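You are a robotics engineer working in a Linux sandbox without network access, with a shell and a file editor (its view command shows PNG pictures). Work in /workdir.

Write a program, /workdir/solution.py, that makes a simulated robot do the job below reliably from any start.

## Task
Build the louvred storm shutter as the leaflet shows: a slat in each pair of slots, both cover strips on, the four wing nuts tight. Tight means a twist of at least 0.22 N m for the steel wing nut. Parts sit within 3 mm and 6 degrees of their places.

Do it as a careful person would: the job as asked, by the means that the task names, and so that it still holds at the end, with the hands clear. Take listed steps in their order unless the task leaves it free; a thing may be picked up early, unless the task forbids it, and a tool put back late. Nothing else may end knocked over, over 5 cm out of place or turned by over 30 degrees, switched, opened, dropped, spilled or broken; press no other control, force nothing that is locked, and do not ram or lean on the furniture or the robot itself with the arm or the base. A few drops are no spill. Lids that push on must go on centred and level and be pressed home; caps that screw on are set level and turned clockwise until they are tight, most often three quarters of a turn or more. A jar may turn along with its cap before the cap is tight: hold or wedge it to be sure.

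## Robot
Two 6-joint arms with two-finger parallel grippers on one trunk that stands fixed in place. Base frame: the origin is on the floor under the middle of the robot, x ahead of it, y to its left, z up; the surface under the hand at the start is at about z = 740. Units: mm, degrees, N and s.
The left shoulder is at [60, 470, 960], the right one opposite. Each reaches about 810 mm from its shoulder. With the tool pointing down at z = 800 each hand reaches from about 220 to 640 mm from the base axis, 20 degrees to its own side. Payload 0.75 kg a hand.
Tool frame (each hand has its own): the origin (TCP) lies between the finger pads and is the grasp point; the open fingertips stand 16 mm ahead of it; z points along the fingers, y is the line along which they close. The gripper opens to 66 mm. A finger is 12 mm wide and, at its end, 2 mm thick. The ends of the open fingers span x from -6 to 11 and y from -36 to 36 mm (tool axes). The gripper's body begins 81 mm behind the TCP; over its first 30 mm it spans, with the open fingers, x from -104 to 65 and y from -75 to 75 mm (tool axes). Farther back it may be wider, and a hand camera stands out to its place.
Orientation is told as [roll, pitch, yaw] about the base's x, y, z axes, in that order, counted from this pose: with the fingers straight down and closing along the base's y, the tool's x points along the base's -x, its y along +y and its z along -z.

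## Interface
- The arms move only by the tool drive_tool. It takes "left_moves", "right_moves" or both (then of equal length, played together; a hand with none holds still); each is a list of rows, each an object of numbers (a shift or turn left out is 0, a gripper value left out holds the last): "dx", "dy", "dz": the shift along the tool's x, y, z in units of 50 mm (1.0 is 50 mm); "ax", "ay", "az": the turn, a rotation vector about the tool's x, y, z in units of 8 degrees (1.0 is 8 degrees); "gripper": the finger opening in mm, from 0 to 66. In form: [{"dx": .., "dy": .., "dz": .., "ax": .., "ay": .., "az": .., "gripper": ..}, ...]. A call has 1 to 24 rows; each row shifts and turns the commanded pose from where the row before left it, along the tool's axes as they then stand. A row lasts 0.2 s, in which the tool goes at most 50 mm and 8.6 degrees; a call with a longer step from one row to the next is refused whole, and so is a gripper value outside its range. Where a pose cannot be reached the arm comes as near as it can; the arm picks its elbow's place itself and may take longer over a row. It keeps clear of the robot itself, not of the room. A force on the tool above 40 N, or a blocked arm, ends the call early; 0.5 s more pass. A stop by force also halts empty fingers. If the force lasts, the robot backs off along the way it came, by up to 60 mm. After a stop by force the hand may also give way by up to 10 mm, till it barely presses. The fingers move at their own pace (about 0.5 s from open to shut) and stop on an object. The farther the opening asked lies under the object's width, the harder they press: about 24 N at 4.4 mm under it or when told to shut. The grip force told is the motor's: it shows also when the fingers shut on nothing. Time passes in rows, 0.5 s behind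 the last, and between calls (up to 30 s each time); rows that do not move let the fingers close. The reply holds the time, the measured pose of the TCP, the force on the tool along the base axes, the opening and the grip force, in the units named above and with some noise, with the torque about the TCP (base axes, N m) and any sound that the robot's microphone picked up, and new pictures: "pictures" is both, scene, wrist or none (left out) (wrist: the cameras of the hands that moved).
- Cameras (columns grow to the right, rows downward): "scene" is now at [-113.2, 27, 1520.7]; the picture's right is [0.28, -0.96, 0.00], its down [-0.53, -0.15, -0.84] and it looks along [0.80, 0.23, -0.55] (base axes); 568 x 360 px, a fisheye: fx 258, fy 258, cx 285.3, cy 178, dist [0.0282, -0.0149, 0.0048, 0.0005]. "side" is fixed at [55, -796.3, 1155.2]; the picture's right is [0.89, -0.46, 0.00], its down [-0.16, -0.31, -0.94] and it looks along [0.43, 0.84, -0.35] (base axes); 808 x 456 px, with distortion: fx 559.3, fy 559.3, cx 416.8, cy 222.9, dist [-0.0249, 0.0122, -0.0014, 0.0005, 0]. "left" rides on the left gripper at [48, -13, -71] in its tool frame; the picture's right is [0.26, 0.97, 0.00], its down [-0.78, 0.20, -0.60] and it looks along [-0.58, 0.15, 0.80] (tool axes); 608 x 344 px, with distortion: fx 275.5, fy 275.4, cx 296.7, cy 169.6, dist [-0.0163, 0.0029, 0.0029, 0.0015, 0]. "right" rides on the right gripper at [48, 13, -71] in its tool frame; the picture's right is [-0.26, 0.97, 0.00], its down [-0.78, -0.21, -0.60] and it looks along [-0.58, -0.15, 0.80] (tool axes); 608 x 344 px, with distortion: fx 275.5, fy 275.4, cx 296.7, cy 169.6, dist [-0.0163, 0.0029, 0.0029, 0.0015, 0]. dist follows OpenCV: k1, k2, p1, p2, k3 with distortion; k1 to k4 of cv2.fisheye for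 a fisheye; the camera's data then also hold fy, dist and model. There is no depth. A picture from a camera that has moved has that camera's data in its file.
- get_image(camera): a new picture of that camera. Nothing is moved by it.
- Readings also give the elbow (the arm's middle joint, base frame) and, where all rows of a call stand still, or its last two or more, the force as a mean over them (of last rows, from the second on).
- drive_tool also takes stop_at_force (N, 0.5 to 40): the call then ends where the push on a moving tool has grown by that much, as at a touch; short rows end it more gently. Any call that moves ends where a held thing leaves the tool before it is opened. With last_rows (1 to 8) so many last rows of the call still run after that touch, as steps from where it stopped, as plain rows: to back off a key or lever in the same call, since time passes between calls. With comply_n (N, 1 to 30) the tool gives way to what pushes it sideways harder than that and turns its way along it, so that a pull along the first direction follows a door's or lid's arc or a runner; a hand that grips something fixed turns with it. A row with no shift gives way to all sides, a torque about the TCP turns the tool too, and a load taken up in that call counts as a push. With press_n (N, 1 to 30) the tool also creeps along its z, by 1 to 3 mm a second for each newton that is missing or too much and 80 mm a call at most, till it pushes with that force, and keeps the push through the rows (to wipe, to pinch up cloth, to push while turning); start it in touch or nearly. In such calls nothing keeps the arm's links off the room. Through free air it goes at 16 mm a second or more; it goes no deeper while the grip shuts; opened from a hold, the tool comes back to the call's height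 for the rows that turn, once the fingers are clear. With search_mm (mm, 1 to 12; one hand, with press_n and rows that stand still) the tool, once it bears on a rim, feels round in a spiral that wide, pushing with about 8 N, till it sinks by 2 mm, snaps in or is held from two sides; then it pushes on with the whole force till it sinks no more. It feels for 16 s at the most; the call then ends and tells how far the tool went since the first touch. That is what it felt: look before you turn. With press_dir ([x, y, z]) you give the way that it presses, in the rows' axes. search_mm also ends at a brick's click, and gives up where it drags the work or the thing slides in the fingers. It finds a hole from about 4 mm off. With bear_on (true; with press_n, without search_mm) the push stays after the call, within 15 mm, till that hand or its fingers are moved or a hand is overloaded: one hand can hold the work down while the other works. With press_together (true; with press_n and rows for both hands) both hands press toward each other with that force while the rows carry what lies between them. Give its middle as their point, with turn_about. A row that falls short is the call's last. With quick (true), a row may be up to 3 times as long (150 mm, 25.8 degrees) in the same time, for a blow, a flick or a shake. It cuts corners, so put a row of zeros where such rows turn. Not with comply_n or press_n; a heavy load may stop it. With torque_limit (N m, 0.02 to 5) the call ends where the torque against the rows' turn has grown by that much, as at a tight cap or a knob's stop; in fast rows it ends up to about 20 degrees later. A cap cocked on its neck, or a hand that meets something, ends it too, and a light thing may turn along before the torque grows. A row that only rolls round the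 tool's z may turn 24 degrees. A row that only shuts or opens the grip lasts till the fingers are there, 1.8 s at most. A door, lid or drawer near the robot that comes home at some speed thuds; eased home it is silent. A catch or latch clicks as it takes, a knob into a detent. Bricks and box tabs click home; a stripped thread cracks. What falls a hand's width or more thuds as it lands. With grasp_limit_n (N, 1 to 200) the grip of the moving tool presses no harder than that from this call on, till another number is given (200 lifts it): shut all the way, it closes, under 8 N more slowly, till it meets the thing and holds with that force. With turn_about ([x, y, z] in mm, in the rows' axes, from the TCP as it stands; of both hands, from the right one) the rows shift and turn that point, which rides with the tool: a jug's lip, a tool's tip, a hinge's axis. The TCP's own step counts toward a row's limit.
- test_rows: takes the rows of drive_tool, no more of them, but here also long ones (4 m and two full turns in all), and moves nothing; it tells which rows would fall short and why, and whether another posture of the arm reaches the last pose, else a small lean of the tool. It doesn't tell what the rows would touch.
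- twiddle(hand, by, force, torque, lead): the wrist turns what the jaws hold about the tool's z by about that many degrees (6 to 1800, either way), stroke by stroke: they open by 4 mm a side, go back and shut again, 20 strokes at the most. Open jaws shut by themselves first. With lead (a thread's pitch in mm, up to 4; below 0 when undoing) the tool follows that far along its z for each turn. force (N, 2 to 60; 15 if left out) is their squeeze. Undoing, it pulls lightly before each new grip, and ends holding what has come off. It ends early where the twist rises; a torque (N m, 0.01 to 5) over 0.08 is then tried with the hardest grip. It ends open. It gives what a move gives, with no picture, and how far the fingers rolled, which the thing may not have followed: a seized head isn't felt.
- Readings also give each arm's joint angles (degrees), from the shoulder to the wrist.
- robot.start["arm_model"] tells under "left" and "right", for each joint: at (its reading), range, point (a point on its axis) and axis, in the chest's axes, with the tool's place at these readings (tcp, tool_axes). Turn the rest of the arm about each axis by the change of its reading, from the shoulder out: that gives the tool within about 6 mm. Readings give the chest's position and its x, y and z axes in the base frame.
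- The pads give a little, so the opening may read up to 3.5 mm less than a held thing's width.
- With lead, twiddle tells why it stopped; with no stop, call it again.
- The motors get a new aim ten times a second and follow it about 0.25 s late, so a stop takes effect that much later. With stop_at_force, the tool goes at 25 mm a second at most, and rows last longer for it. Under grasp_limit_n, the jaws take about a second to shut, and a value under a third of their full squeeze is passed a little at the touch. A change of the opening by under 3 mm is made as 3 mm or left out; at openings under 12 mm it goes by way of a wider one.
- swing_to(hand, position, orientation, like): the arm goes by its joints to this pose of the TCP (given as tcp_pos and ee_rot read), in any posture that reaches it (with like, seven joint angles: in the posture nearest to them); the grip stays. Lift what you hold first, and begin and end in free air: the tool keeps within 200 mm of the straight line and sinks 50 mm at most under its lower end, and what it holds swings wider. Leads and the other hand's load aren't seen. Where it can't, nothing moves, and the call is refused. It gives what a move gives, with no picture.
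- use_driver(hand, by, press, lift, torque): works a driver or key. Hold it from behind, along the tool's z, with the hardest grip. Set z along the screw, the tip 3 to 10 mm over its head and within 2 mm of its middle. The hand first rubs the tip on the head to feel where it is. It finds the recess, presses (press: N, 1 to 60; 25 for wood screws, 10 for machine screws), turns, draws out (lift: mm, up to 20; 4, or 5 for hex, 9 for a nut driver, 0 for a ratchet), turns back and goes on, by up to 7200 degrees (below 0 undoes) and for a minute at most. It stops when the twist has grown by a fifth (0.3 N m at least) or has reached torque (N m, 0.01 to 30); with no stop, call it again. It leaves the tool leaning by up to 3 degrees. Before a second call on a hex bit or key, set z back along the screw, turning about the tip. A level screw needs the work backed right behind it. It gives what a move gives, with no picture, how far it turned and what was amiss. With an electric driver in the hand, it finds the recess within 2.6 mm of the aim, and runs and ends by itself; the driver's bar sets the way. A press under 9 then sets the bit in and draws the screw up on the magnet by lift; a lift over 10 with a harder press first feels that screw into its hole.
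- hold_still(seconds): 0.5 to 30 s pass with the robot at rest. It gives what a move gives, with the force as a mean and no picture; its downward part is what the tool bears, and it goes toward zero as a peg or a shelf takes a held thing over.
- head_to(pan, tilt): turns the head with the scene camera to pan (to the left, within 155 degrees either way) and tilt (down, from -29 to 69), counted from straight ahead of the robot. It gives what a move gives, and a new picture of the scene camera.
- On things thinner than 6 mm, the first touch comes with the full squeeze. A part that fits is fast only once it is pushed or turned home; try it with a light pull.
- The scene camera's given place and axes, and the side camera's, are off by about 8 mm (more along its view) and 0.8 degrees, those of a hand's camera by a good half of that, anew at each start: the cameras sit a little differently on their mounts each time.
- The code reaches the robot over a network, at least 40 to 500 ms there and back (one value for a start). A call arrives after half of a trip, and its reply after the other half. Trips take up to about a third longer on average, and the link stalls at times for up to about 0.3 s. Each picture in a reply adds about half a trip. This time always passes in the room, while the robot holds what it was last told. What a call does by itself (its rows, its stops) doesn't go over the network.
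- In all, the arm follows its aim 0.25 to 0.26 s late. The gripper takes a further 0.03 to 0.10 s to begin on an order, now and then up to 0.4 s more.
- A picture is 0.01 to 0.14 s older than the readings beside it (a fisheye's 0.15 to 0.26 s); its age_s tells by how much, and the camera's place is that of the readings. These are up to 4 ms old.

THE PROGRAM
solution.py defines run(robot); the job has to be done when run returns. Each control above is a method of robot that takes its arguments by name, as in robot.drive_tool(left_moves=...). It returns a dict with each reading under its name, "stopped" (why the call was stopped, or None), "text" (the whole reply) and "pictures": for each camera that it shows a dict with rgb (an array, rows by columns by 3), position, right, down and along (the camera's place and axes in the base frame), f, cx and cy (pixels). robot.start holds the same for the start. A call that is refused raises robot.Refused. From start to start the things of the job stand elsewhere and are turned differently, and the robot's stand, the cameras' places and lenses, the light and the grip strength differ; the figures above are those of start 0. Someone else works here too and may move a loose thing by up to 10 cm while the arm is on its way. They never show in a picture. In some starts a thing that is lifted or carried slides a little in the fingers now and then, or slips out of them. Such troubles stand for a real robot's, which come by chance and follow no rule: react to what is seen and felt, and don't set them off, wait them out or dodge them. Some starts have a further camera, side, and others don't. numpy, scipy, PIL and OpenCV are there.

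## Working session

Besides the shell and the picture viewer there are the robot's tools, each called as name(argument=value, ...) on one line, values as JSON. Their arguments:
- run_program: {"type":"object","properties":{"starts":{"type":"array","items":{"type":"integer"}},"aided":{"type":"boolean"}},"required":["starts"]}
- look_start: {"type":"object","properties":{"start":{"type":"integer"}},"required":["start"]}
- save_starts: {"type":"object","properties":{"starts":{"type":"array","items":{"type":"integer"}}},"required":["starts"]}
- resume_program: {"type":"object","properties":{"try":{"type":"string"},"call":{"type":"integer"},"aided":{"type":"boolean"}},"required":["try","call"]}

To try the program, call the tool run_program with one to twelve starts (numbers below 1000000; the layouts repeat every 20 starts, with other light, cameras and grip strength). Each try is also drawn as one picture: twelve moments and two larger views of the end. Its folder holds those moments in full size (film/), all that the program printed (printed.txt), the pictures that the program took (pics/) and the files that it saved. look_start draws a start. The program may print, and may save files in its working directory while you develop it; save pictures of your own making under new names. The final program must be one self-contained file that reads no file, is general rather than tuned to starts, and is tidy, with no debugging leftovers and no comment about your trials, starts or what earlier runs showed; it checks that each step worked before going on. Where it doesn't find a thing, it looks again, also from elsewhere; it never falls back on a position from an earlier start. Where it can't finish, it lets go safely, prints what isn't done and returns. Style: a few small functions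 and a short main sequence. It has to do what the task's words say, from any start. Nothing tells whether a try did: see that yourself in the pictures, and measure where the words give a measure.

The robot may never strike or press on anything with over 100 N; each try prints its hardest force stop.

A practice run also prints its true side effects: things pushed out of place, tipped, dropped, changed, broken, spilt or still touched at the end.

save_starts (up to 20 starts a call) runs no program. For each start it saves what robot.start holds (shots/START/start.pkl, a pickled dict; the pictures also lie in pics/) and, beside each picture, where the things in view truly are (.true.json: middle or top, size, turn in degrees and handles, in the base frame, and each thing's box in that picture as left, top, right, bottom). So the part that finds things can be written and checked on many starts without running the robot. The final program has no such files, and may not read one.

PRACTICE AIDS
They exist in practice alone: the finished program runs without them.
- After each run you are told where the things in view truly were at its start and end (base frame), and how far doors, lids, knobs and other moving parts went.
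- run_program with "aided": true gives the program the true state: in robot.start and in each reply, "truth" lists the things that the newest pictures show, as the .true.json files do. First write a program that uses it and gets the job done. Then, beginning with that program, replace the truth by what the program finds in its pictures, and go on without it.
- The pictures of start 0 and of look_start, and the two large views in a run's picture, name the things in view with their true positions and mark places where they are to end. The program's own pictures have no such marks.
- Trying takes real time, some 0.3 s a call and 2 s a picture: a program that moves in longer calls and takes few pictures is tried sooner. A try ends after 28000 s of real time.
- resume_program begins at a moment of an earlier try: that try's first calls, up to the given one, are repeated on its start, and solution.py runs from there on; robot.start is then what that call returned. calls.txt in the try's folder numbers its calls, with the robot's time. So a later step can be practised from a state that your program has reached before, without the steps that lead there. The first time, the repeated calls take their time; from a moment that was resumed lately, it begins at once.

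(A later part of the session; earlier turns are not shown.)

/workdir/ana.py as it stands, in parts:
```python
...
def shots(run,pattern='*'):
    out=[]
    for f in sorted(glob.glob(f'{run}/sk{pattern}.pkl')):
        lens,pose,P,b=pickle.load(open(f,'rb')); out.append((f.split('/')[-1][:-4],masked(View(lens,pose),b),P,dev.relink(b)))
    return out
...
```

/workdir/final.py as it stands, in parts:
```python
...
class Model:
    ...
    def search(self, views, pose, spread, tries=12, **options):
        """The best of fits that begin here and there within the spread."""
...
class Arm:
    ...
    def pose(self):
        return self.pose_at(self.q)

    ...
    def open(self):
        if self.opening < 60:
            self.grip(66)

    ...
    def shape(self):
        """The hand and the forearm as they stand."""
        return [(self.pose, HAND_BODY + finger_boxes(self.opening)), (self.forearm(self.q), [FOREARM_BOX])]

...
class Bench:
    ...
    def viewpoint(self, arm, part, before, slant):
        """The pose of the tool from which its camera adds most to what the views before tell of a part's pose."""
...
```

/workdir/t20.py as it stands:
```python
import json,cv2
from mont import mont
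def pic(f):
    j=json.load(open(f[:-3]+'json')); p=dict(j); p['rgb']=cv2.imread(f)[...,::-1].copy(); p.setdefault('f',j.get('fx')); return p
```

run_program(starts=[73,68,69,60,61,62,63,64,65,72,78,76])

```text
start 73: the program ran to its end; ended at 2984 s after 1657 calls; force stops 0; side effects: none; picture: runs/040_start73/film.png
truly, at the start (base frame, mm): white louvre slat middle [355.0, 406.0, 772.0], turned -84.0 degrees; white louvre slat middle [357.0, 379.0, 772.0], turned -84.0 degrees; white louvre slat middle [360.0, 352.0, 772.0], turned -84.0 degrees; white louvre slat middle [363.0, 325.0, 772.0], turned -84.0 degrees; white louvre slat middle [366.0, 298.0, 772.0], turned -84.0 degrees; white louvre slat middle [369.0, 271.0, 772.0], turned -84.0 degrees; white louvre slat middle [372.0, 244.0, 772.0], turned -84.0 degrees; white louvre slat middle [375.0, 218.0, 772.0], turned -84.0 degrees; yellow cover strip middle [418.0, -298.0, 746.0], turned 2.0 degrees; yellow cover strip middle [473.0, -384.0, 746.0], turned 6.0 degrees; steel wing nut middle [592.0, -473.0, 750.0], turned 139.0 degrees; steel wing nut middle [244.0, -96.0, 750.0], turned -76.0 degrees; steel wing nut middle [251.0, -398.0, 750.0], turned -26.0 degrees; steel wing nut middle [599.0, -163.0, 750.0], turned -113.0 degrees; teal shutter frame middle [440.0, -50.0, 772.0], turned -90.0 degrees; wooden slat holder middle [365.0, 312.0, 751.0], turned -84.0 degrees
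truly, at the end (base frame, mm): white louvre slat middle [440.0, -176.0, 763.0], turned -90.0 degrees; white louvre slat middle [440.0, -140.0, 763.0], turned -90.0 degrees; white louvre slat middle [440.0, -104.0, 763.0], turned -90.0 degrees; white louvre slat middle [440.0, -68.0, 763.0], turned -90.0 degrees; white louvre slat middle [441.0, -32.0, 763.0], turned -90.0 degrees; white louvre slat middle [441.0, 4.0, 763.0], turned 90.0 degrees; white louvre slat middle [441.0, 40.0, 763.0], turned 90.0 degrees; white louvre slat middle [440.0, 76.0, 763.0], turned 90.0 degrees; yellow cover strip middle [548.0, -50.0, 790.0], turned -90.0 degrees; yellow cover strip middle [333.0, -49.0, 790.0], turned 90.0 degrees; steel wing nut middle [548.0, -169.0, 806.0], turned 165.0 degrees; steel wing nut middle [332.0, -169.0, 806.0], turned 64.0 degrees; steel wing nut middle [332.0, 71.0, 806.0], turned -150.0 degrees; steel wing nut middle [548.0, 71.0, 806.0], turned -40.0 degrees; wooden slat holder middle [364.0, 314.0, 751.0], turned -84.0 degrees
A try has failed: the slat has slipped out of the fingers.
A try has failed: the right arm is stopped: stopped in row 12 (right hand): the arm was blocked; the commanded pose is now the measured one.
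The shutter is built.

start 68: the program ran to its end; ended at 2693 s after 1416 calls; force stops 0; side effects: none; picture: runs/040_start68/film.png
truly, at the start (base frame, mm): white louvre slat middle [365.0, 400.0, 772.0], turned -64.0 degrees; white louvre slat middle [377.0, 376.0, 772.0], turned -64.0 degrees; white louvre slat middle [389.0, 351.0, 772.0], turned -64.0 degrees; white louvre slat middle [400.0, 327.0, 772.0], turned -64.0 degrees; white louvre slat middle [412.0, 303.0, 772.0], turned -64.0 degrees; white louvre slat middle [424.0, 278.0, 772.0], turned -64.0 degrees; white louvre slat middle [435.0, 254.0, 772.0], turned -64.0 degrees; white louvre slat middle [447.0, 230.0, 772.0], turned -64.0 degrees; yellow cover strip middle [559.0, -438.0, 746.0], turned 4.0 degrees; yellow cover strip middle [450.0, -371.0, 746.0], turned 1.0 degrees; steel wing nut middle [415.0, -293.0, 750.0], turned -159.0 degrees; steel wing nut middle [298.0, -540.0, 750.0], turned 62.0 degrees; steel wing nut middle [288.0, -463.0, 750.0], turned 111.0 degrees; steel wing nut middle [410.0, -544.0, 750.0], turned 46.0 degrees; teal shutter frame middle [440.0, -50.0, 772.0], turned -90.0 degrees; wooden slat holder middle [406.0, 315.0, 751.0], turned -64.0 degrees
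truly, at the end (base frame, mm): white louvre slat middle [439.0, -176.0, 763.0], turned 90.0 degrees; white louvre slat middle [440.0, -140.0, 763.0], turned 90.0 degrees; white louvre slat middle [439.0, -104.0, 763.0], turned 90.0 degrees; white louvre slat middle [440.0, -68.0, 763.0], turned -90.0 degrees; white louvre slat middle [440.0, -32.0, 763.0], turned 90.0 degrees; white louvre slat middle [440.0, 4.0, 763.0], turned 90.0 degrees; white louvre slat middle [440.0, 40.0, 763.0], turned 90.0 degrees; white louvre slat middle [440.0, 76.0, 763.0], turned -90.0 degrees; yellow cover strip middle [332.0, -49.0, 790.0], turned 90.0 degrees; yellow cover strip middle [548.0, -50.0, 790.0], turned -90.0 degrees; steel wing nut middle [332.0, 70.0, 806.0], turned -154.0 degrees; steel wing nut middle [331.0, -170.0, 806.0], turned -92.0 degrees; steel wing nut middle [547.0, -170.0, 806.0], turned 163.0 degrees
A try has failed: the left hand finds no place to look from.
The shutter is built.

start 69: the program ran to its end; ended at 4407 s after 2261 calls; force stops 0; side effects: none; picture: runs/040_start69/film.png
truly, at the start (base frame, mm): white louvre slat middle [414.0, 559.0, 772.0], turned -90.0 degrees; white louvre slat middle [414.0, 532.0, 772.0], turned -90.0 degrees; white louvre slat middle [415.0, 505.0, 772.0], turned -90.0 degrees; white louvre slat middle [415.0, 478.0, 772.0], turned -90.0 degrees; white louvre slat middle [415.0, 451.0, 772.0], turned -90.0 degrees; white louvre slat middle [415.0, 424.0, 772.0], turned -90.0 degrees; white louvre slat middle [415.0, 397.0, 772.0], turned -90.0 degrees; white louvre slat middle [415.0, 370.0, 772.0], turned -90.0 degrees; yellow cover strip middle [504.0, -155.0, 746.0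], turned -3.0 degrees; yellow cover strip middle [501.0, -221.0, 746.0], turned 0.0 degrees; steel wing nut middle [592.0, -378.0, 750.0], turned 121.0 degrees; steel wing nut middle [432.0, -272.0, 750.0], turned 7.0 degrees; steel wing nut middle [508.0, -280.0, 750.0], turned -124.0 degrees; steel wing nut middle [397.0, -322.0, 750.0], turned 39.0 degrees; wooden slat holder middle [415.0, 464.0, 751.0], turned -90.0 degrees; teal shutter frame middle [490.0, 100.0, 772.0], turned -90.0 degrees
truly, at the end (base frame, mm): white louvre slat middle [491.0, 154.0, 763.0], turned -90.0 degrees; white louvre slat middle [490.0, 82.0, 763.0], turned 90.0 degrees; white louvre slat middle [490.0, -26.0, 763.0], turned 90.0 degrees; white louvre slat middle [490.0, 190.0, 763.0], turned 90.0 degrees; white louvre slat middle [489.0, 46.0, 763.0], turned 90.0 degrees; white louvre slat middle [489.0, 10.0, 763.0], turned 90.0 degrees; white louvre slat middle [490.0, 118.0, 763.0], turned 90.0 degrees; white louvre slat middle [490.0, 226.0, 763.0], turned 90.0 degrees; yellow cover strip middle [598.0, 101.0, 790.0], turned 90.0 degrees; yellow cover strip middle [382.0, 101.0, 790.0], turned 90.0 degrees; steel wing nut middle [597.0, -20.0, 806.0], turned -148.0 degrees; steel wing nut middle [598.0, 220.0, 806.0], turned 40.0 degrees; steel wing nut middle [382.0, 221.0, 806.0], turned -166.0 degrees; steel wing nut middle [381.0, -19.0, 806.0], turned -59.0 degrees; wooden slat holder middle [415.0, 465.0, 751.0], turned -90.0 degrees
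A try has failed: the slat has slipped out of the fingers.
A try has failed: the slat has slipped out of the fingers.
A try has failed: the slat has slipped out of the fingers.
A try has failed: the cover strip does not go onto its studs.
A try has failed: the wing nut has slipped out of the fingers.
A try has failed: the wing nut is no longer where it was.
The shutter is built.

start 60: the program ran to its end; ended at 3185 s after 1780 calls; force stops 0; side effects: none; picture: runs/040_start60/film.png
truly, at the start (base frame, mm): white louvre slat middle [446.0, 522.0, 772.0], turned -60.0 degrees; white louvre slat middle [460.0, 499.0, 772.0], turned -60.0 degrees; white louvre slat middle [473.0, 475.0, 772.0], turned -60.0 degrees; white louvre slat middle [486.0, 452.0, 772.0], turned -60.0 degrees; white louvre slat middle [500.0, 428.0, 772.0], turned -60.0 degrees; white louvre slat middle [513.0, 405.0, 772.0], turned -60.0 degrees; white louvre slat middle [526.0, 382.0, 772.0], turned -60.0 degrees; white louvre slat middle [540.0, 358.0, 772.0], turned -60.0 degrees; yellow cover strip middle [480.0, -153.0, 746.0], turned -4.0 degrees; yellow cover strip middle [485.0, -220.0, 746.0], turned 0.0 degrees; steel wing nut middle [555.0, -291.0, 750.0], turned -10.0 degrees; steel wing nut middle [506.0, -411.0, 750.0], turned 129.0 degrees; steel wing nut middle [320.0, -339.0, 750.0], turned 15.0 degrees; steel wing nut middle [314.0, -274.0, 750.0], turned 142.0 degrees; teal shutter frame middle [490.0, 100.0, 772.0], turned -90.0 degrees; wooden slat holder middle [493.0, 440.0, 751.0], turned -60.0 degrees
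truly, at the end (base frame, mm): white louvre slat middle [490.0, 226.0, 763.0], turned 90.0 degrees; white louvre slat middle [490.0, 190.0, 763.0], turned 90.0 degrees; white louvre slat middle [490.0, 10.0, 763.0], turned 90.0 degrees; white louvre slat middle [490.0, 82.0, 763.0], turned 90.0 degrees; white louvre slat middle [490.0, 154.0, 763.0], turned -90.0 degrees; white louvre slat middle [490.0, 118.0, 763.0], turned 90.0 degrees; white louvre slat middle [490.0, 46.0, 763.0], turned -90.0 degrees; white louvre slat middle [490.0, -26.0, 763.0], turned -90.0 degrees; yellow cover strip middle [598.0, 101.0, 790.0], turned 90.0 degrees; yellow cover strip middle [382.0, 100.0, 790.0], turned 90.0 degrees; steel wing nut middle [381.0, 221.0, 806.0], turned -16.0 degrees; steel wing nut middle [597.0, 221.0, 806.0], turned -151.0 degrees; steel wing nut middle [382.0, -19.0, 806.0], turned -51.0 degrees; steel wing nut middle [598.0, -19.0, 806.0], turned 31.0 degrees; wooden slat holder middle [493.0, 440.0, 751.0], turned -60.0 degrees
A try has failed: the wing nut has slipped out of the fingers.
The shutter is built.

start 61: the program ran to its end; ended at 3069 s after 1730 calls; force stops 0; side effects: none; picture: runs/040_start61/film.png
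truly, at the start (base frame, mm): white louvre slat middle [443.0, 564.0, 772.0], turned -58.0 degrees; white louvre slat middle [458.0, 541.0, 772.0], turned -58.0 degrees; white louvre slat middle [472.0, 518.0, 772.0], turned -58.0 degrees; white louvre slat middle [486.0, 495.0, 772.0], turned -58.0 degrees; white louvre slat middle [500.0, 472.0, 772.0], turned -58.0 degrees; white louvre slat middle [515.0, 449.0, 772.0], turned -58.0 degrees; white louvre slat middle [529.0, 426.0, 772.0], turned -58.0 degrees; white louvre slat middle [543.0, 403.0, 772.0], turned -58.0 degrees; yellow cover strip middle [447.0, -148.0, 746.0], turned 1.0 degrees; yellow cover strip middle [502.0, -238.0, 746.0], turned 0.0 degrees; steel wing nut middle [452.0, -303.0, 750.0], turned -101.0 degrees; steel wing nut middle [283.0, -219.0, 750.0], turned 73.0 degrees; steel wing nut middle [592.0, -310.0, 750.0], turned -173.0 degrees; steel wing nut middle [239.0, -243.0, 750.0], turned 99.0 degrees; teal shutter frame middle [440.0, 100.0, 772.0], turned -90.0 degrees; wooden slat holder middle [493.0, 483.0, 751.0], turned -58.0 degrees
truly, at the end (base frame, mm): white louvre slat middle [439.0, 190.0, 763.0], turned 90.0 degrees; white louvre slat middle [439.0, 154.0, 763.0], turned 90.0 degrees; white louvre slat middle [439.0, -26.0, 763.0], turned 90.0 degrees; white louvre slat middle [439.0, 46.0, 763.0], turned 90.0 degrees; white louvre slat middle [439.0, 82.0, 763.0], turned 90.0 degrees; white louvre slat middle [438.0, 226.0, 763.0], turned 90.0 degrees; white louvre slat middle [439.0, 118.0, 763.0], turned 90.0 degrees; white louvre slat middle [439.0, 10.0, 763.0], turned 90.0 degrees; yellow cover strip middle [548.0, 100.0, 790.0], turned 90.0 degrees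; yellow cover strip middle [332.0, 99.0, 790.0], turned 90.0 degrees; steel wing nut middle [547.0, 220.0, 806.0], turned -133.0 degrees; steel wing nut middle [331.0, 220.0, 806.0], turned -7.0 degrees; steel wing nut middle [548.0, -20.0, 806.0], turned -136.0 degrees; steel wing nut middle [332.0, -20.0, 806.0], turned -41.0 degrees; wooden slat holder middle [493.0, 484.0, 751.0], turned -58.0 degrees
A try has failed: the wing nut is no longer where it was.
The shutter is built.

start 62: the program ran to its end; ended at 3423 s after 1743 calls; force stops 0; side effects: none; picture: runs/040_start62/film.png
truly, at the start (base frame, mm): white louvre slat middle [509.0, 407.0, 772.0], turned -101.0 degrees; white louvre slat middle [504.0, 380.0, 772.0], turned -101.0 degrees; white louvre slat middle [498.0, 354.0, 772.0], turned -101.0 degrees; white louvre slat middle [493.0, 327.0, 772.0], turned -101.0 degrees; white louvre slat middle [488.0, 301.0, 772.0], turned -101.0 degrees; white louvre slat middle [482.0, 274.0, 772.0], turned -101.0 degrees; white louvre slat middle [477.0, 248.0, 772.0], turned -101.0 degrees; white louvre slat middle [472.0, 221.0, 772.0], turned -101.0 degrees; yellow cover strip middle [535.0, -300.0, 746.0], turned 0.0 degrees; yellow cover strip middle [514.0, -363.0, 746.0], turned 2.0 degrees; steel wing nut middle [621.0, -447.0, 750.0], turned 29.0 degrees; steel wing nut middle [483.0, -260.0, 750.0], turned -178.0 degrees; steel wing nut middle [507.0, -580.0, 750.0], turned 113.0 degrees; steel wing nut middle [553.0, -462.0, 750.0], turned -67.0 degrees; wooden slat holder middle [490.0, 314.0, 751.0], turned -101.0 degrees; teal shutter frame middle [540.0, -50.0, 772.0], turned -90.0 degrees
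truly, at the end (base frame, mm): white louvre slat middle [539.0, 4.0, 763.0], turned -90.0 degrees; white louvre slat middle [539.0, 76.0, 763.0], turned 90.0 degrees; white louvre slat middle [539.0, 40.0, 763.0], turned 90.0 degrees; white louvre slat middle [539.0, -32.0, 763.0], turned 90.0 degrees; white louvre slat middle [539.0, -68.0, 763.0], turned 90.0 degrees; white louvre slat middle [540.0, -104.0, 763.0], turned 90.0 degrees; white louvre slat middle [540.0, -140.0, 763.0], turned -90.0 degrees; white louvre slat middle [540.0, -176.0, 763.0], turned 90.0 degrees; yellow cover strip middle [648.0, -50.0, 790.0], turned 90.0 degrees; yellow cover strip middle [432.0, -49.0, 790.0], turned -90.0 degrees; steel wing nut middle [432.0, -170.0, 806.0], turned 119.0 degrees; steel wing nut middle [648.0, 70.0, 806.0], turned 143.0 degrees; steel wing nut middle [432.0, 70.0, 806.0], turned -116.0 degrees; steel wing nut middle [648.0, -170.0, 806.0], turned 15.0 degrees
The shutter is built.

start 63: the program ran to its end; ended at 2756 s after 1607 calls; force stops 0; side effects: none; picture: runs/040_start63/film.png
truly, at the start (base frame, mm): white louvre slat middle [399.0, 505.0, 772.0], turned -98.0 degrees; white louvre slat middle [395.0, 478.0, 772.0], turned -98.0 degrees; white louvre slat middle [391.0, 451.0, 772.0], turned -98.0 degrees; white louvre slat middle [387.0, 424.0, 772.0], turned -98.0 degrees; white louvre slat middle [383.0, 398.0, 772.0], turned -98.0 degrees; white louvre slat middle [379.0, 371.0, 772.0], turned -98.0 degrees; white louvre slat middle [375.0, 344.0, 772.0], turned -98.0 degrees; white louvre slat middle [371.0, 318.0, 772.0], turned -98.0 degrees; yellow cover strip middle [419.0, -199.0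, 746.0], turned 3.0 degrees; yellow cover strip middle [433.0, -278.0, 746.0], turned 2.0 degrees; steel wing nut middle [309.0, -433.0, 750.0], turned 30.0 degrees; steel wing nut middle [425.0, -370.0, 750.0], turned 56.0 degrees; steel wing nut middle [560.0, -363.0, 750.0], turned -101.0 degrees; steel wing nut middle [332.0, -371.0, 750.0], turned 129.0 degrees; teal shutter frame middle [440.0, 50.0, 772.0], turned -90.0 degrees; wooden slat holder middle [385.0, 411.0, 751.0], turned -98.0 degrees
truly, at the end (base frame, mm): white louvre slat middle [439.0, 104.0, 763.0], turned 90.0 degrees; white louvre slat middle [439.0, 32.0, 763.0], turned 90.0 degrees; white louvre slat middle [439.0, -40.0, 763.0], turned 90.0 degrees; white louvre slat middle [439.0, 176.0, 763.0], turned 90.0 degrees; white louvre slat middle [440.0, -76.0, 763.0], turned 90.0 degrees; white louvre slat middle [440.0, -4.0, 763.0], turned 90.0 degrees; white louvre slat middle [439.0, 68.0, 763.0], turned 90.0 degrees; white louvre slat middle [439.0, 140.0, 763.0], turned 90.0 degrees; yellow cover strip middle [332.0, 50.0, 790.0], turned -90.0 degrees; yellow cover strip middle [548.0, 50.0, 790.0], turned -90.0 degrees; steel wing nut middle [332.0, -70.0, 806.0], turned -45.0 degrees; steel wing nut middle [548.0, 170.0, 806.0], turned -19.0 degrees; steel wing nut middle [548.0, -70.0, 806.0], turned -138.0 degrees; steel wing nut middle [332.0, 170.0, 806.0], turned 164.0 degrees; wooden slat holder middle [385.0, 411.0, 751.0], turned -99.0 degrees
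The shutter is built.

start 64: the program ran to its end; ended at 3134 s after 1675 calls; force stops 0; side effects: none; picture: runs/040_start64/film.png
truly, at the start (base frame, mm): white louvre slat middle [364.0, 506.0, 772.0], turned -80.0 degrees; white louvre slat middle [368.0, 479.0, 772.0], turned -80.0 degrees; white louvre slat middle [373.0, 452.0, 772.0], turned -80.0 degrees; white louvre slat middle [378.0, 426.0, 772.0], turned -80.0 degrees; white louvre slat middle [383.0, 399.0, 772.0], turned -80.0 degrees; white louvre slat middle [388.0, 373.0, 772.0], turned -80.0 degrees; white louvre slat middle [392.0, 346.0, 772.0], turned -80.0 degrees; white louvre slat middle [397.0, 320.0, 772.0], turned -80.0 degrees; yellow cover strip middle [393.0, -199.0, 746.0], turned -5.0 degrees; yellow cover strip middle [474.0, -282.0, 746.0], turned 3.0 degrees; steel wing nut middle [509.0, -443.0, 750.0], turned -49.0 degrees; steel wing nut middle [475.0, -368.0, 750.0], turned 113.0 degrees; steel wing nut middle [227.0, -375.0, 750.0], turned -100.0 degrees; steel wing nut middle [223.0, -282.0, 750.0], turned -170.0 degrees; teal shutter frame middle [390.0, 50.0, 772.0], turned -90.0 degrees; wooden slat holder middle [380.0, 413.0, 751.0], turned -80.0 degrees
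truly, at the end (base frame, mm): white louvre slat middle [390.0, -77.0, 763.0], turned 90.0 degrees; white louvre slat middle [389.0, -41.0, 763.0], turned 90.0 degrees; white louvre slat middle [390.0, -5.0, 763.0], turned 90.0 degrees; white louvre slat middle [390.0, 31.0, 763.0], turned 90.0 degrees; white louvre slat middle [390.0, 67.0, 763.0], turned 90.0 degrees; white louvre slat middle [390.0, 103.0, 763.0], turned 90.0 degrees; white louvre slat middle [389.0, 139.0, 763.0], turned 90.0 degrees; white louvre slat middle [389.0, 175.0, 763.0], turned 90.0 degrees; yellow cover strip middle [497.0, 50.0, 790.0], turned -90.0 degrees; yellow cover strip middle [281.0, 50.0, 790.0], turned -90.0 degrees; steel wing nut middle [497.0, 170.0, 806.0], turned 39.0 degrees; steel wing nut middle [497.0, -70.0, 806.0], turned 94.0 degrees; steel wing nut middle [281.0, -70.0, 806.0], turned -123.0 degrees; steel wing nut middle [281.0, 170.0, 806.0], turned 76.0 degrees; wooden slat holder middle [380.0, 413.0, 751.0], turned -80.0 degrees
A try has failed: the slat does not enter its slots.
The shutter is built.

start 65: the program ran to its end; ended at 2860 s after 1522 calls; force stops 0; side effects: none; picture: runs/040_start65/film.png
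truly, at the start (base frame, mm): white louvre slat middle [439.0, 369.0, 772.0], turned -57.0 degrees; white louvre slat middle [454.0, 346.0, 772.0], turned -57.0 degrees; white louvre slat middle [469.0, 324.0, 772.0], turned -57.0 degrees; white louvre slat middle [484.0, 301.0, 772.0], turned -57.0 degrees; white louvre slat middle [498.0, 279.0, 772.0], turned -57.0 degrees; white louvre slat middle [513.0, 256.0, 772.0], turned -57.0 degrees; white louvre slat middle [528.0, 234.0, 772.0], turned -57.0 degrees; white louvre slat middle [543.0, 211.0, 772.0], turned -57.0 degrees; yellow cover strip middle [432.0, -304.0, 746.0], turned -2.0 degrees; yellow cover strip middle [430.0, -364.0, 746.0], turned 1.0 degrees; steel wing nut middle [471.0, -546.0, 750.0], turned -161.0 degrees; steel wing nut middle [643.0, -537.0, 750.0], turned 0.0 degrees; steel wing nut middle [384.0, -468.0, 750.0], turned 32.0 degrees; steel wing nut middle [297.0, -440.0, 750.0], turned -106.0 degrees; teal shutter frame middle [440.0, -50.0, 772.0], turned -90.0 degrees; wooden slat holder middle [491.0, 290.0, 751.0], turned -57.0 degrees
truly, at the end (base frame, mm): white louvre slat middle [441.0, -69.0, 763.0], turned 90.0 degrees; white louvre slat middle [440.0, -33.0, 763.0], turned 90.0 degrees; white louvre slat middle [440.0, 39.0, 763.0], turned 90.0 degrees; white louvre slat middle [440.0, 75.0, 763.0], turned -90.0 degrees; white louvre slat middle [440.0, 3.0, 763.0], turned -90.0 degrees; white louvre slat middle [440.0, -105.0, 763.0], turned -90.0 degrees; white louvre slat middle [441.0, -141.0, 763.0], turned -90.0 degrees; white louvre slat middle [441.0, -177.0, 763.0], turned -90.0 degrees; yellow cover strip middle [332.0, -51.0, 790.0], turned 90.0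 degrees; yellow cover strip middle [548.0, -51.0, 790.0], turned -90.0 degrees; steel wing nut middle [548.0, 69.0, 806.0], turned 130.0 degrees; steel wing nut middle [332.0, 69.0, 806.0], turned 67.0 degrees; steel wing nut middle [548.0, -171.0, 806.0], turned -74.0 degrees; steel wing nut middle [332.0, -171.0, 806.0], turned -167.0 degrees
A try has failed: the wing nut has slipped out of the fingers.
A try has failed: the left hand finds no place to look from.
The shutter is built.

start 72: the program ran to its end; ended at 2944 s after 1569 calls; force stops 0; side effects: none; picture: runs/040_start72/film.png
truly, at the start (base frame, mm): white louvre slat middle [455.0, 443.0, 772.0], turned -69.0 degrees; white louvre slat middle [465.0, 418.0, 772.0], turned -69.0 degrees; white louvre slat middle [474.0, 393.0, 772.0], turned -69.0 degrees; white louvre slat middle [484.0, 368.0, 772.0], turned -69.0 degrees; white louvre slat middle [494.0, 342.0, 772.0], turned -69.0 degrees; white louvre slat middle [503.0, 317.0, 772.0], turned -69.0 degrees; white louvre slat middle [513.0, 292.0, 772.0], turned -69.0 degrees; white louvre slat middle [523.0, 267.0, 772.0], turned -69.0 degrees; yellow cover strip middle [441.0, -261.0, 746.0], turned -2.0 degrees; yellow cover strip middle [460.0, -338.0, 746.0], turned 0.0 degrees; steel wing nut middle [450.0, -413.0, 750.0], turned -172.0 degrees; steel wing nut middle [364.0, -489.0, 750.0], turned 137.0 degrees; steel wing nut middle [703.0, -303.0, 750.0], turned 25.0 degrees; steel wing nut middle [365.0, -400.0, 750.0], turned 57.0 degrees; teal shutter frame middle [440.0, 0.0, 772.0], turned -90.0 degrees; wooden slat holder middle [489.0, 355.0, 751.0], turned -69.0 degrees
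truly, at the end (base frame, mm): white louvre slat middle [440.0, -126.0, 763.0], turned 90.0 degrees; white louvre slat middle [440.0, -54.0, 763.0], turned -90.0 degrees; white louvre slat middle [440.0, -18.0, 763.0], turned -90.0 degrees; white louvre slat middle [440.0, 54.0, 763.0], turned 90.0 degrees; white louvre slat middle [439.0, 126.0, 763.0], turned 90.0 degrees; white louvre slat middle [440.0, 90.0, 763.0], turned 90.0 degrees; white louvre slat middle [440.0, 18.0, 763.0], turned -90.0 degrees; white louvre slat middle [440.0, -90.0, 763.0], turned -90.0 degrees; yellow cover strip middle [332.0, 0.0, 790.0], turned -90.0 degrees; yellow cover strip middle [547.0, 1.0, 790.0], turned -90.0 degrees; steel wing nut middle [548.0, 120.0, 806.0], turned 155.0 degrees; steel wing nut middle [332.0, 120.0, 806.0], turned 62.0 degrees; steel wing nut middle [331.0, -120.0, 806.0], turned 153.0 degrees; steel wing nut middle [547.0, -120.0, 806.0], turned 175.0 degrees
The shutter is built.

start 78: the program ran to its end; ended at 2672 s after 1439 calls; force stops 0; side effects: none; picture: runs/040_start78/film.png
truly, at the start (base frame, mm): white louvre slat middle [329.0, 371.0, 772.0], turned -95.0 degrees; white louvre slat middle [327.0, 344.0, 772.0], turned -95.0 degrees; white louvre slat middle [325.0, 317.0, 772.0], turned -95.0 degrees; white louvre slat middle [322.0, 290.0, 772.0], turned -95.0 degrees; white louvre slat middle [320.0, 263.0, 772.0], turned -95.0 degrees; white louvre slat middle [318.0, 237.0, 772.0], turned -95.0 degrees; white louvre slat middle [316.0, 210.0, 772.0], turned -95.0 degrees; white louvre slat middle [313.0, 183.0, 772.0], turned -95.0 degrees; yellow cover strip middle [366.0, -285.0,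 746.0], turned 0.0 degrees; yellow cover strip middle [409.0, -518.0, 746.0], turned 0.0 degrees; steel wing nut middle [381.0, -342.0, 750.0], turned 112.0 degrees; steel wing nut middle [648.0, -335.0, 750.0], turned 103.0 degrees; steel wing nut middle [296.0, -445.0, 750.0], turned 162.0 degrees; steel wing nut middle [637.0, -254.0, 750.0], turned -164.0 degrees; teal shutter frame middle [390.0, -50.0, 772.0], turned -90.0 degrees; wooden slat holder middle [321.0, 277.0, 751.0], turned -95.0 degrees
truly, at the end (base frame, mm): white louvre slat middle [390.0, -176.0, 763.0], turned -90.0 degrees; white louvre slat middle [391.0, -140.0, 763.0], turned -90.0 degrees; white louvre slat middle [390.0, -104.0, 763.0], turned -90.0 degrees; white louvre slat middle [389.0, -68.0, 763.0], turned 90.0 degrees; white louvre slat middle [391.0, -32.0, 763.0], turned 90.0 degrees; white louvre slat middle [390.0, 4.0, 763.0], turned -90.0 degrees; white louvre slat middle [391.0, 40.0, 763.0], turned 90.0 degrees; white louvre slat middle [389.0, 76.0, 763.0], turned -90.0 degrees; yellow cover strip middle [282.0, -49.0, 790.0], turned 90.0 degrees; yellow cover strip middle [498.0, -49.0, 790.0], turned -90.0 degrees; steel wing nut middle [498.0, 70.0, 806.0], turned 136.0 degrees; steel wing nut middle [282.0, -170.0, 806.0], turned 12.0 degrees; steel wing nut middle [282.0, 70.0, 806.0], turned -110.0 degrees
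The shutter is built.

start 76: the program ran to its end; ended at 2796 s after 1536 calls; force stops 0; side effects: none; picture: runs/040_start76/film.png
truly, at the start (base frame, mm): white louvre slat middle [424.0, 386.0, 772.0], turned -78.0 degrees; white louvre slat middle [429.0, 359.0, 772.0], turned -78.0 degrees; white louvre slat middle [435.0, 333.0, 772.0], turned -78.0 degrees; white louvre slat middle [441.0, 306.0, 772.0], turned -78.0 degrees; white louvre slat middle [447.0, 280.0, 772.0], turned -78.0 degrees; white louvre slat middle [452.0, 254.0, 772.0], turned -78.0 degrees; white louvre slat middle [458.0, 227.0, 772.0], turned -78.0 degrees; white louvre slat middle [464.0, 201.0, 772.0], turned -78.0 degrees; yellow cover strip middle [487.0, -305.0, 746.0], turned 4.0 degrees; yellow cover strip middle [385.0, -370.0, 746.0], turned 0.0 degrees; steel wing nut middle [631.0, -450.0, 750.0], turned 168.0 degrees; steel wing nut middle [370.0, -457.0, 750.0], turned -32.0 degrees; steel wing nut middle [251.0, -312.0, 750.0], turned -105.0 degrees; steel wing nut middle [260.0, -472.0, 750.0], turned -155.0 degrees; teal shutter frame middle [390.0, -50.0, 772.0], turned -90.0 degrees; wooden slat holder middle [444.0, 293.0, 751.0], turned -78.0 degrees
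truly, at the end (base frame, mm): white louvre slat middle [391.0, -176.0, 763.0], turned -90.0 degrees; white louvre slat middle [390.0, -140.0, 763.0], turned 90.0 degrees; white louvre slat middle [389.0, -104.0, 763.0], turned -90.0 degrees; white louvre slat middle [390.0, -68.0, 763.0], turned -90.0 degrees; white louvre slat middle [390.0, -32.0, 763.0], turned 90.0 degrees; white louvre slat middle [389.0, 40.0, 763.0], turned 90.0 degrees; white louvre slat middle [388.0, 76.0, 763.0], turned 90.0 degrees; white louvre slat middle [389.0, 4.0, 763.0], turned -90.0 degrees; yellow cover strip middle [282.0, -50.0, 790.0], turned 91.0 degrees; yellow cover strip middle [498.0, -49.0, 790.0], turned -90.0 degrees; steel wing nut middle [498.0, -170.0, 806.0], turned -172.0 degrees; steel wing nut middle [498.0, 70.0, 806.0], turned -50.0 degrees; steel wing nut middle [282.0, -170.0, 806.0], turned 135.0 degrees; steel wing nut middle [282.0, 70.0, 806.0], turned 29.0 degrees
The shutter is built.
```

```bash
cd /workdir; python - <<'E'
import cv2,glob,numpy as np
rows=[]
for s in (68,78):
    f=cv2.imread(f'runs/040_start{s}/film.png'); a=f[700:900,190:470]; last=cv2.imread(sorted(glob.glob(f'runs/040_start{s}/film/*.png'))[-1]); h,w=last.shape[:2]
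    rows.append(np.hstack([cv2.resize(a,(560,400),interpolation=cv2.INTER_CUBIC),cv2.resize(last[h//4:h*3//4,w//3:w*2//3],(480,400),interpolation=cv2.INTER_CUBIC)]))
cv2.imwrite('v/a.png',np.vstack(rows))
E
for s in 68 78; do grep -E "on stud" runs/040_start$s/log.txt | cut -c1-140; done
```

```text
[904] on stud [  0.26   0.85  -0.38   0.5    0.5  179.42] 62.12 139.46 165 0.9 0.94
[1002] on stud [-0.63  0.54 -7.48 -0.33  0.23 -0.89] 54.64 138.57 158 0.9 0.93
[1058] on stud [-0.13  0.89 -0.44 -0.52  0.06  0.09] 62.06 160.35 152 0.85 0.9
[1123] on stud [ 0.2   0.81 -7.04  0.24  0.    2.83] 55.02 163.18 161 0.83 0.89
[1178] on stud [   0.53    0.56   -0.27    0.1     0.42 -179.9 ] 62.23 20.38 171 0.93 0.94
[1274] on stud [-1.1  -0.48 -7.24  0.09  0.08  6.07] 54.99 26.45 167 0.97 0.98
[1333] on stud [-0.65  0.04 -0.35  0.3   0.26 -0.23] 62.15 89.92 167 0.93 0.93
[1414] on stud [-0.9  -0.06 -7.28  0.35 -0.33 -2.  ] 54.87 87.92 171 0.95 0.97
[935] on stud [   0.95    0.04    0.     -0.3    -0.05 -179.93] 62.5 140.19 170 0.96 0.96
[1033] on stud [-0.13  0.49 -7.84  0.26 -0.02 -4.39] 54.66 135.8 159 0.9 0.94
[1081] on stud [  0.43   0.46  -0.55  -0.17  -0.55 179.78] 61.95 100.18 158 0.84 0.89
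[1198] on stud [-0.6  -0.35 -6.83  0.2  -0.15  5.93] 55.12 106.1 165 0.98 0.98
[1244] on stud [-0.2   0.06 -0.84 -0.38  0.09 -0.09] 61.66 70.29 150 0.9 0.9
[1321] on stud [-0.79 -0.05 -6.97  0.03  0.06 -0.06] 54.69 70.22 167 0.95 0.95
[1370] on stud [   0.47   -0.05    0.22   -0.38    1.05 -179.48] 62.72 10.87 155 0.88 0.9
[1438] on stud [-0.45 -0.55 -7.06  0.15 -0.01  1.37] 55.65 12.23 163 0.93 0.96
```

View /workdir/v/a.png

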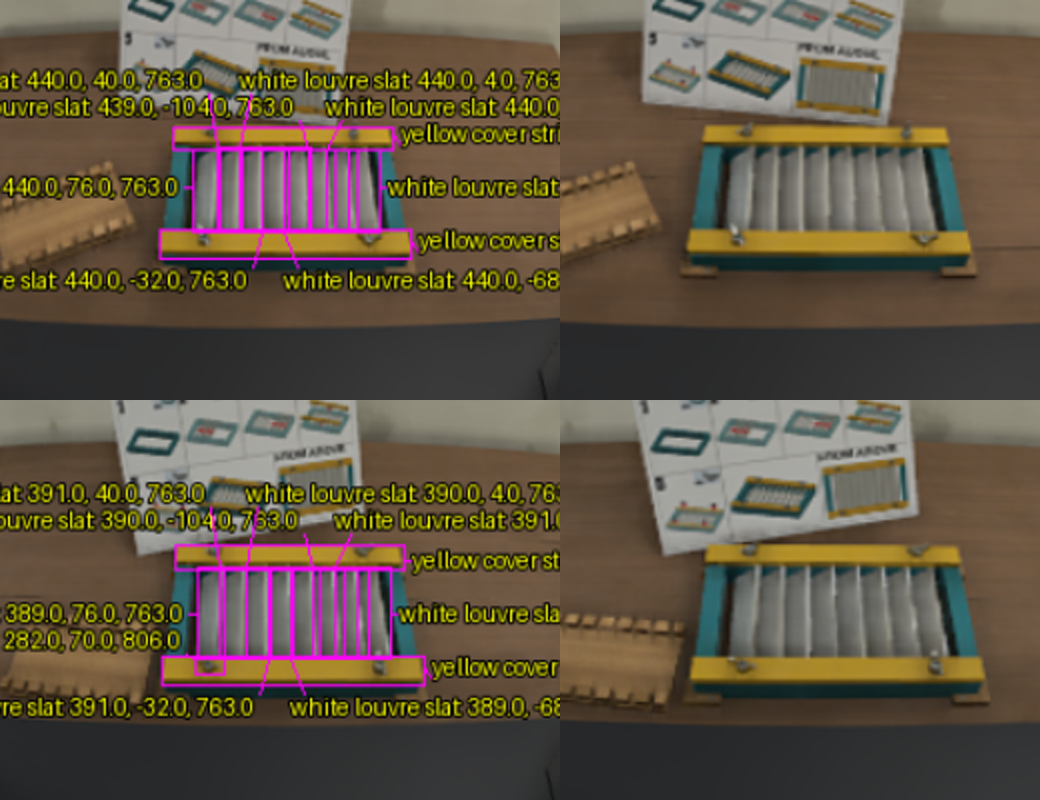

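```bash
cd /workdir; cat > t71.py <<'E'
import re,glob,sys,numpy as np
for run in sorted(glob.glob(f'runs/{sys.argv[1]}_*')):
    out=[]; tw=[]; free=[]; op=[]
    for l in open(run+'/log.txt'):
        if '  pinch' in l: tw=[]; op=[]
        m=re.search(r'swing (\d+) (\w+) \[.*?\] (\S+) (\S+) (\S+)',l)
        if m and m[2]=='False': free.append(float(m[5]))
        m=re.search(r' tw \d+ 0 \[.*?\] (\S+) (\S+) (\S+) (\S+)',l)
        if m: tw.append((float(m[3]),float(m[4]))); op.append(float(m[1]))
        if 'on stud' in l and tw:
            out.append(f'free {np.median(free or [0]):.2f}/{max(free or [0]):.2f} last '+' '.join(f'{a:.2f}|{b:.2f}' for a,b in tw[-3:])); tw=[]; free=[]
    print(run[5:]); print('\n'.join('   '+o for o in out))
E
python t71.py 040; grep -h -B4 "no place to look" runs/040_*/log.txt | cut -c1-170
```

```text
040_start60
   free 0.07/0.16 last 0.36|0.37 0.41|0.40 0.44|0.45
   free 0.06/0.11 last 0.29|0.30 0.53|0.54 0.63|0.65
   free 0.06/0.10 last 0.73|0.69 0.57|0.54
   free 0.07/0.13 last 0.31|0.33 0.40|0.40 0.45|0.46
040_start61
   free 0.08/0.26 last 0.34|0.35 0.44|0.45 0.50|0.51
   free 0.07/0.11 last 0.44|0.45 0.54|0.55
   free 0.08/0.20 last 0.47|0.47 0.56|0.56
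   free 0.08/0.29 last 0.38|0.39 0.44|0.44 0.48|0.49
040_start62
   free 0.05/0.09 last 0.11|0.12 0.54|0.55 0.57|0.59
   free 0.07/0.10 last 0.51|0.53 0.61|0.63
   free 0.07/0.11 last 0.30|0.31 0.41|0.42 0.52|0.52
   free 0.09/0.32 last 0.37|0.38 0.39|0.40 0.45|0.46
040_start63
   free 0.06/0.22 last 0.60|0.61 0.56|0.56
   free 0.08/0.13 last 0.22|0.22 0.51|0.51 0.56|0.56
   free 0.07/0.19 last 0.35|0.36 0.44|0.44 0.48|0.49
   free 0.09/0.13 last 0.38|0.38 0.44|0.44 0.49|0.49
040_start64
   free 0.05/0.28 last 0.31|0.30 0.43|0.44 0.45|0.45
   free 0.08/0.20 last 0.36|0.36 0.47|0.47 0.51|0.51
   free 0.07/0.10 last 0.30|0.30 0.46|0.46 0.48|0.49
   free 0.08/0.10 last 0.32|0.32 0.58|0.59 0.74|0.75
040_start65
   free 0.07/0.11 last 0.49|0.54 0.60|0.64
   free 0.09/0.12 last 0.36|0.38 0.43|0.44 0.47|0.49
   free 0.07/0.08 last 0.25|0.25 0.40|0.40 0.49|0.49
   free 0.08/0.12 last 0.41|0.41 0.52|0.52
040_start68
   free 0.06/0.10 last 0.54|0.60 0.63|0.69
   free 0.06/0.09 last 0.36|0.37 0.49|0.50 0.54|0.55
   free 0.06/0.11 last 0.36|0.36 0.42|0.42 0.46|0.47
   free 0.09/0.11 last 0.53|0.53 0.64|0.63
040_start69
   free 0.06/0.19 last 0.26|0.26 0.43|0.41 0.43|0.42
   free 0.05/0.11 last 0.51|0.52 0.58|0.60
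   free 0.07/0.10 last 0.38|0.37 0.49|0.49 0.58|0.57
   free 0.08/0.24 last 0.27|0.28 0.41|0.42 0.39|0.41
040_start72
   free 0.07/0.13 last 0.40|0.40 0.50|0.50 0.54|0.54
   free 0.05/0.10 last 0.41|0.39 0.42|0.40 0.48|0.46
   free 0.06/0.12 last 0.27|0.27 0.58|0.58 0.59|0.59
   free 0.07/0.11 last 0.30|0.31 0.44|0.45 0.54|0.54
040_start73
   free 0.08/0.11 last 0.57|0.60 0.64|0.68
   free 0.06/0.08 last 0.45|0.46 0.56|0.56
   free 0.07/0.10 last 0.32|0.33 0.43|0.44 0.45|0.46
   free 0.05/0.08 last 0.91|0.93 0.95|0.99
040_start76
   free 0.05/0.19 last 0.75|0.75 0.89|0.90
   free 0.07/0.10 last 0.36|0.36 0.48|0.49 0.57|0.58
   free 0.08/0.10 last 0.32|0.33 0.40|0.41 0.41|0.41
   free 0.09/0.31 last 0.36|0.38 0.44|0.46 0.52|0.54
040_start78
   free 0.07/0.20 last 0.53|0.54 0.71|0.73
   free 0.07/0.24 last 0.31|0.31 0.42|0.42 0.47|0.47
   free 0.09/0.10 last 0.36|0.36 0.56|0.57 0.62|0.62
   free 0.08/0.12 last 0.30|0.29 0.48|0.47 0.57|0.56
[1398] checkpoint step12 1398
[1405] last look wing nut [-0.19 -0.01  0.    0.   -0.   -0.02] 50 1.0 1.0 grip [17.  0.  3.  0.  0.  0.] 1.38
[1410] down [-0.99 -0.7  -2.28 -0.08  0.16 -0.39] [ 0.3 -1.   1. ]
[1413] grip wing nut right [-0.53  0.21 -0.57 -0.19  0.24 -0.19] 2.2 33.1 [ 1.5 -0.1  7.2]
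[1421] FAILED fit_nut (-108, -120) the left hand finds no place to look from
--
[1280] last look wing nut [0.6  0.11 0.   0.   0.   0.14] 68 0.97 0.99 grip [16.63  0.    3.5   0.    7.    0.  ] 1.76
[1283] down [-0.4   1.09  0.28 -0.04  0.22 -0.31] [1.2 0.8 0.8]
[1286] grip wing nut right [-0.48 -0.13  0.58 -0.18  0.02  0.2 ] 2.4 32.5 [ 0.3 -0.6  1. ]
[1298] hold wing nut right False [-1.75 -0.04  1.56 -0.19  2.6   0.08] 35 0.88 0.92 other 31 0.76 35 0.88
[1298] FAILED fit_nut (-108, -120) the left hand finds no place to look from
```

```bash
cd /workdir; grep -E "FAILED|DROP|found|inspect|NOT" runs/040_start69/log.txt runs/040_start73/log.txt runs/040_start60/log.txt runs/040_start65/log.txt runs/040_start61/log.txt runs/040_start64/log.txt | sed 's/runs.040_start//; s/.log.txt//' | cut -c1-200; grep -B32 "does not go onto" runs/040_start69/log.txt | cut -c1-170
```

```text
69:[164] found [8, 2, 4] []
69:[528] DROP slat left [-68.13 250.63 161.61]
69:[528] FAILED fit_slat -54 the slat has slipped out of the fingers
69:[598] inspect slat [-72.82 322.06  24.42] True [-73.08 321.97  24.97]
69:[598] found [3, 2, 4] [('slat', array([-73., 322.,  25.]), array([-0.  ,  1.  ,  0.02]))]
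69:[607] DROP slat left [-52.62 352.85  78.16]
69:[607] FAILED fit_slat -54 the slat has slipped out of the fingers
69:[678] inspect slat [-72.77 321.81  24.29] True [-73.23 322.13  25.02]
69:[678] found [3, 2, 4] [('slat', array([-73., 322.,  25.]), array([0.  , 1.  , 0.01]))]
69:[763] DROP slat left [-72.17 322.29 118.22]
69:[763] FAILED fit_slat -90 the slat has slipped out of the fingers
69:[836] inspect slat [-74.64 321.67  24.67] True [-75.07 321.6   24.32]
69:[836] found [2, 2, 4] [('slat', array([-75., 322.,  24.]), array([0., 1., 0.]))]
69:[1186] FAILED fit_strip -108 the cover strip does not go onto its studs
69:[1528] DROP wing nut right [  89.21 -461.01  119.87]
69:[1528] FAILED fit_nut (108, -120) the wing nut has slipped out of the fingers
69:[1591] found [0, 0, 3] []
69:[1878] FAILED fit_nut (-108, 120) the wing nut is no longer where it was
69:[1941] found [0, 0, 2] []
73:[164] found [8, 2, 4] []
73:[329] DROP slat left [-113.72  232.91  171.77]
73:[329] FAILED fit_slat 54 the slat has slipped out of the fingers
73:[401] inspect slat [-111.71  288.48   24.8 ] True [-111.81  287.93   25.54]
73:[401] found [6, 2, 4] [('slat', array([-112.,  288.,   26.]), array([-0.  ,  1.  ,  0.03]))]
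73:[1205] FAILED fit_nut (108, -120) the right arm is stopped: stopped in row 12 (right hand): the arm was blocked; the commanded pose is now the measured one
73:[1269] found [0, 0, 2] []
60:[164] found [8, 2, 4] []
60:[1576] DROP wing nut right [-147.51 -432.64  118.91]
60:[1576] FAILED fit_nut (-108, -120) the wing nut has slipped out of the fingers
60:[1639] found [0, 0, 1] []
65:[164] found [8, 2, 4] []
65:[1063] DROP wing nut right [ -40.07 -408.88  118.09]
65:[1063] FAILED fit_nut (108, -120) the wing nut has slipped out of the fingers
65:[1126] found [0, 0, 3] []
65:[1421] FAILED fit_nut (-108, -120) the left hand finds no place to look from
61:[163] found [8, 2, 4] []
61:[1158] FAILED fit_nut (108, -120) the wing nut is no longer where it was
61:[1221] found [0, 0, 3] []
64:[165] found [8, 2, 4] []
64:[696] FAILED fit_slat -126 the slat does not enter its slots
[1024] laid [ 0.05  0.19  0.71 -0.09  0.06  0.09] [-3.3 -3.1 -0.3]
[1031] last look cover strip [-0.4   0.78 -0.    0.    0.   -0.12] 114 0.6 1.0 grip [ 0.    0.    4.53  0.   24.    0.  ] 2.57
[1035] down [ 3.3   0.51 -0.52 -0.18  0.6  -0.37] [0.  0.2 0.6]
[1038] grip cover strip left [ 0.55 -0.41 -0.52 -0.07  0.    0.09] 35.3 23.8 [ 1.3 -0.5  0.9]
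[1055] hold cover strip left True [-0.08  3.01  0.18  0.13 -0.34 -0.3 ] 327 0.62 0.79 other 327 0.62 348 0.84
[1056] frame False [-0.33  0.11  0.11 -0.02 -0.01  0.23] 378 0.77 0.81
[1069] hold cover strip left True [-0.31 -2.93 -1.03 -0.05  0.23  0.19] 506 0.96 0.97 other 506 0.96 506 0.96
[1070] frame False [-0.47  0.01  0.47  0.   -0.04  0.25] 461 0.86 0.88
[1085] mouth None False [ 0.41  1.12  0.39  0.2   0.18 -0.05]
[1086] carry [-0.63 -0.53  4.    0.14  0.45 -0.29] [-5.3  3.1  2.4]
[1101] mouth None False [ 0.22 -0.42  1.56 -0.01 -0.03  0.02]
[1102] carry [-0.95 -3.29  6.26 -0.34  0.26  0.42] [-6.4  3.9  5.5]
[1117] mouth 0 False [-0.16 -0.82  0.17 -0.36  0.09  0.2 ]
[1118] carry [ 0.12  0.85  1.77  0.1   0.1  -0.02] [-3.   1.4 -0.3]
[1119] carry [ 1.13  0.01 -1.18 -0.02 -0.2  -0.01] [ 3.1 -0.8 -0.1]
[1128] hold cover strip left True [-0.18 -0.21 -0.19  0.25 -0.3   0.16] 425 0.98 0.98 other 425 0.98 425 0.98
[1129] in [ 1.46  0.04 -2.71 -0.4  -0.51  0.09]
[1135] seated cover strip [ 0.21 -0.64  0.5  -0.58  0.32 -0.05] 259 0.88
[1135] checkpoint step8 1135
[1141] last look cover strip [ 0.97 -0.38 -0.   -0.   -0.    0.03] 125 1.0 1.0 grip [ -25.      0.      3.54   18.82   -0.   -179.01] 2.58
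[1144] down [ 1.98 -0.49 -2.14  0.12  0.34 -0.29] [ 0.6 -0.4  0.6]
[1148] grip cover strip right [-0.13  0.43 -0.32 -0.09 -0.26  0.1 ] 35.3 23.8 [ 0.7 -0.2  0. ]
[1160] hold cover strip right False [ 0.49  0.14  2.96  0.36 -4.64 -0.22] 377 0.92 0.93 other 178 0.44 377 0.92
[1163] hold cover strip right True [ 0.79 -0.17  2.75 -0.26 -4.49 -0.5 ] 606 0.92 0.93 other 606 0.92 607 0.92
[1164] frame False [ 0.16  0.12  0.37 -0.02  0.01  0.14] 407 0.71 0.85
[1172] mouth None True [ 0.11  0.06 -1.37 -0.03  0.01  0.  ]
[1173] carry [ 0.58 -1.18  0.52 -0.31 -0.3  -0.16] [0.3 1.6 0.9]
[1174] carry [ 0.71 -1.22 10.41 -0.21 -0.3  -0.13] [-3.5 -7.8  9.5]
[1181] hold cover strip right False [-1.07  0.55  0.82 -0.03  3.32  0.48] 448 0.99 0.99 other 403 0.47 448 0.99
[1184] hold cover strip right True [-0.97  0.67  0.76 -0.09  3.34  0.48] 571 0.9 0.92 other 571 0.9 571 0.9
[1185] in [ 1.15 -3.11 11.57 -0.18 -3.94 -0.73]
[1186] carry [ 0.47  0.9   1.46  0.08 -0.03  0.2 ] [-2.  -2.7 -0.7]
[1186] FAILED fit_strip -108 the cover strip does not go onto its studs
```

```bash
cd /workdir; export OMP_NUM_THREADS=1 OPENBLAS_NUM_THREADS=1; ls runs/040_start68/sk129* runs/040_start68/sk128*; cat > t72.py <<'E'
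from ana import *
import time
S=shots('runs/040_start68','129*'); print([s[0] for s in S])
name,v,P,b=S[-1]; a=b.left; part=b.right.load
print(b.right.q.round(),part.pose[:3,3])
for before in ([],[S[0][1]],[s[1] for s in S[-2:]]):
    ok=0; t=time.time(); out=[]
    for i in range(6):
        try: T=b.viewpoint(a,part,before,70); ok+=1; out.append(((T@a.mount)[:3,3]-part.pose[:3,3]).round().tolist())
        except Failed: pass
    print(len(before),ok,f'{(time.time()-t)/6:.1f}s',out)
print([(s[1].pose[:3,3]-part.pose[:3,3]).round() for s in S])
E
python t72.py
```

```text
runs/040_start68/sk1280_98.jpg
runs/040_start68/sk1280_98.pkl
runs/040_start68/sk1295_99.jpg
runs/040_start68/sk1295_99.pkl
runs/040_start68/sk1298_100.jpg
runs/040_start68/sk1298_100.pkl
['sk1295_99', 'sk1298_100']
[50. 29. 92. -5. 66. -9.] [-106.15 -121.35   84.76]
0 6 0.7s [[-20.0, 244.0, 171.0], [-154.0, 209.0, 129.0], [-141.0, 225.0, 125.0], [-54.0, 246.0, 133.0], [-96.0, 254.0, 106.0], [-147.0, 146.0, 177.0]]
1 4 0.7s [[-165.0, 153.0, 166.0], [-136.0, 152.0, 202.0], [-159.0, 153.0, 179.0], [-120.0, 147.0, 224.0]]
2 2 0.7s [[-153.0, 197.0, 133.0], [90.0, 258.0, 120.0]]
[array([-71., 236., 145.]), array([-85., 170., 224.])]
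```

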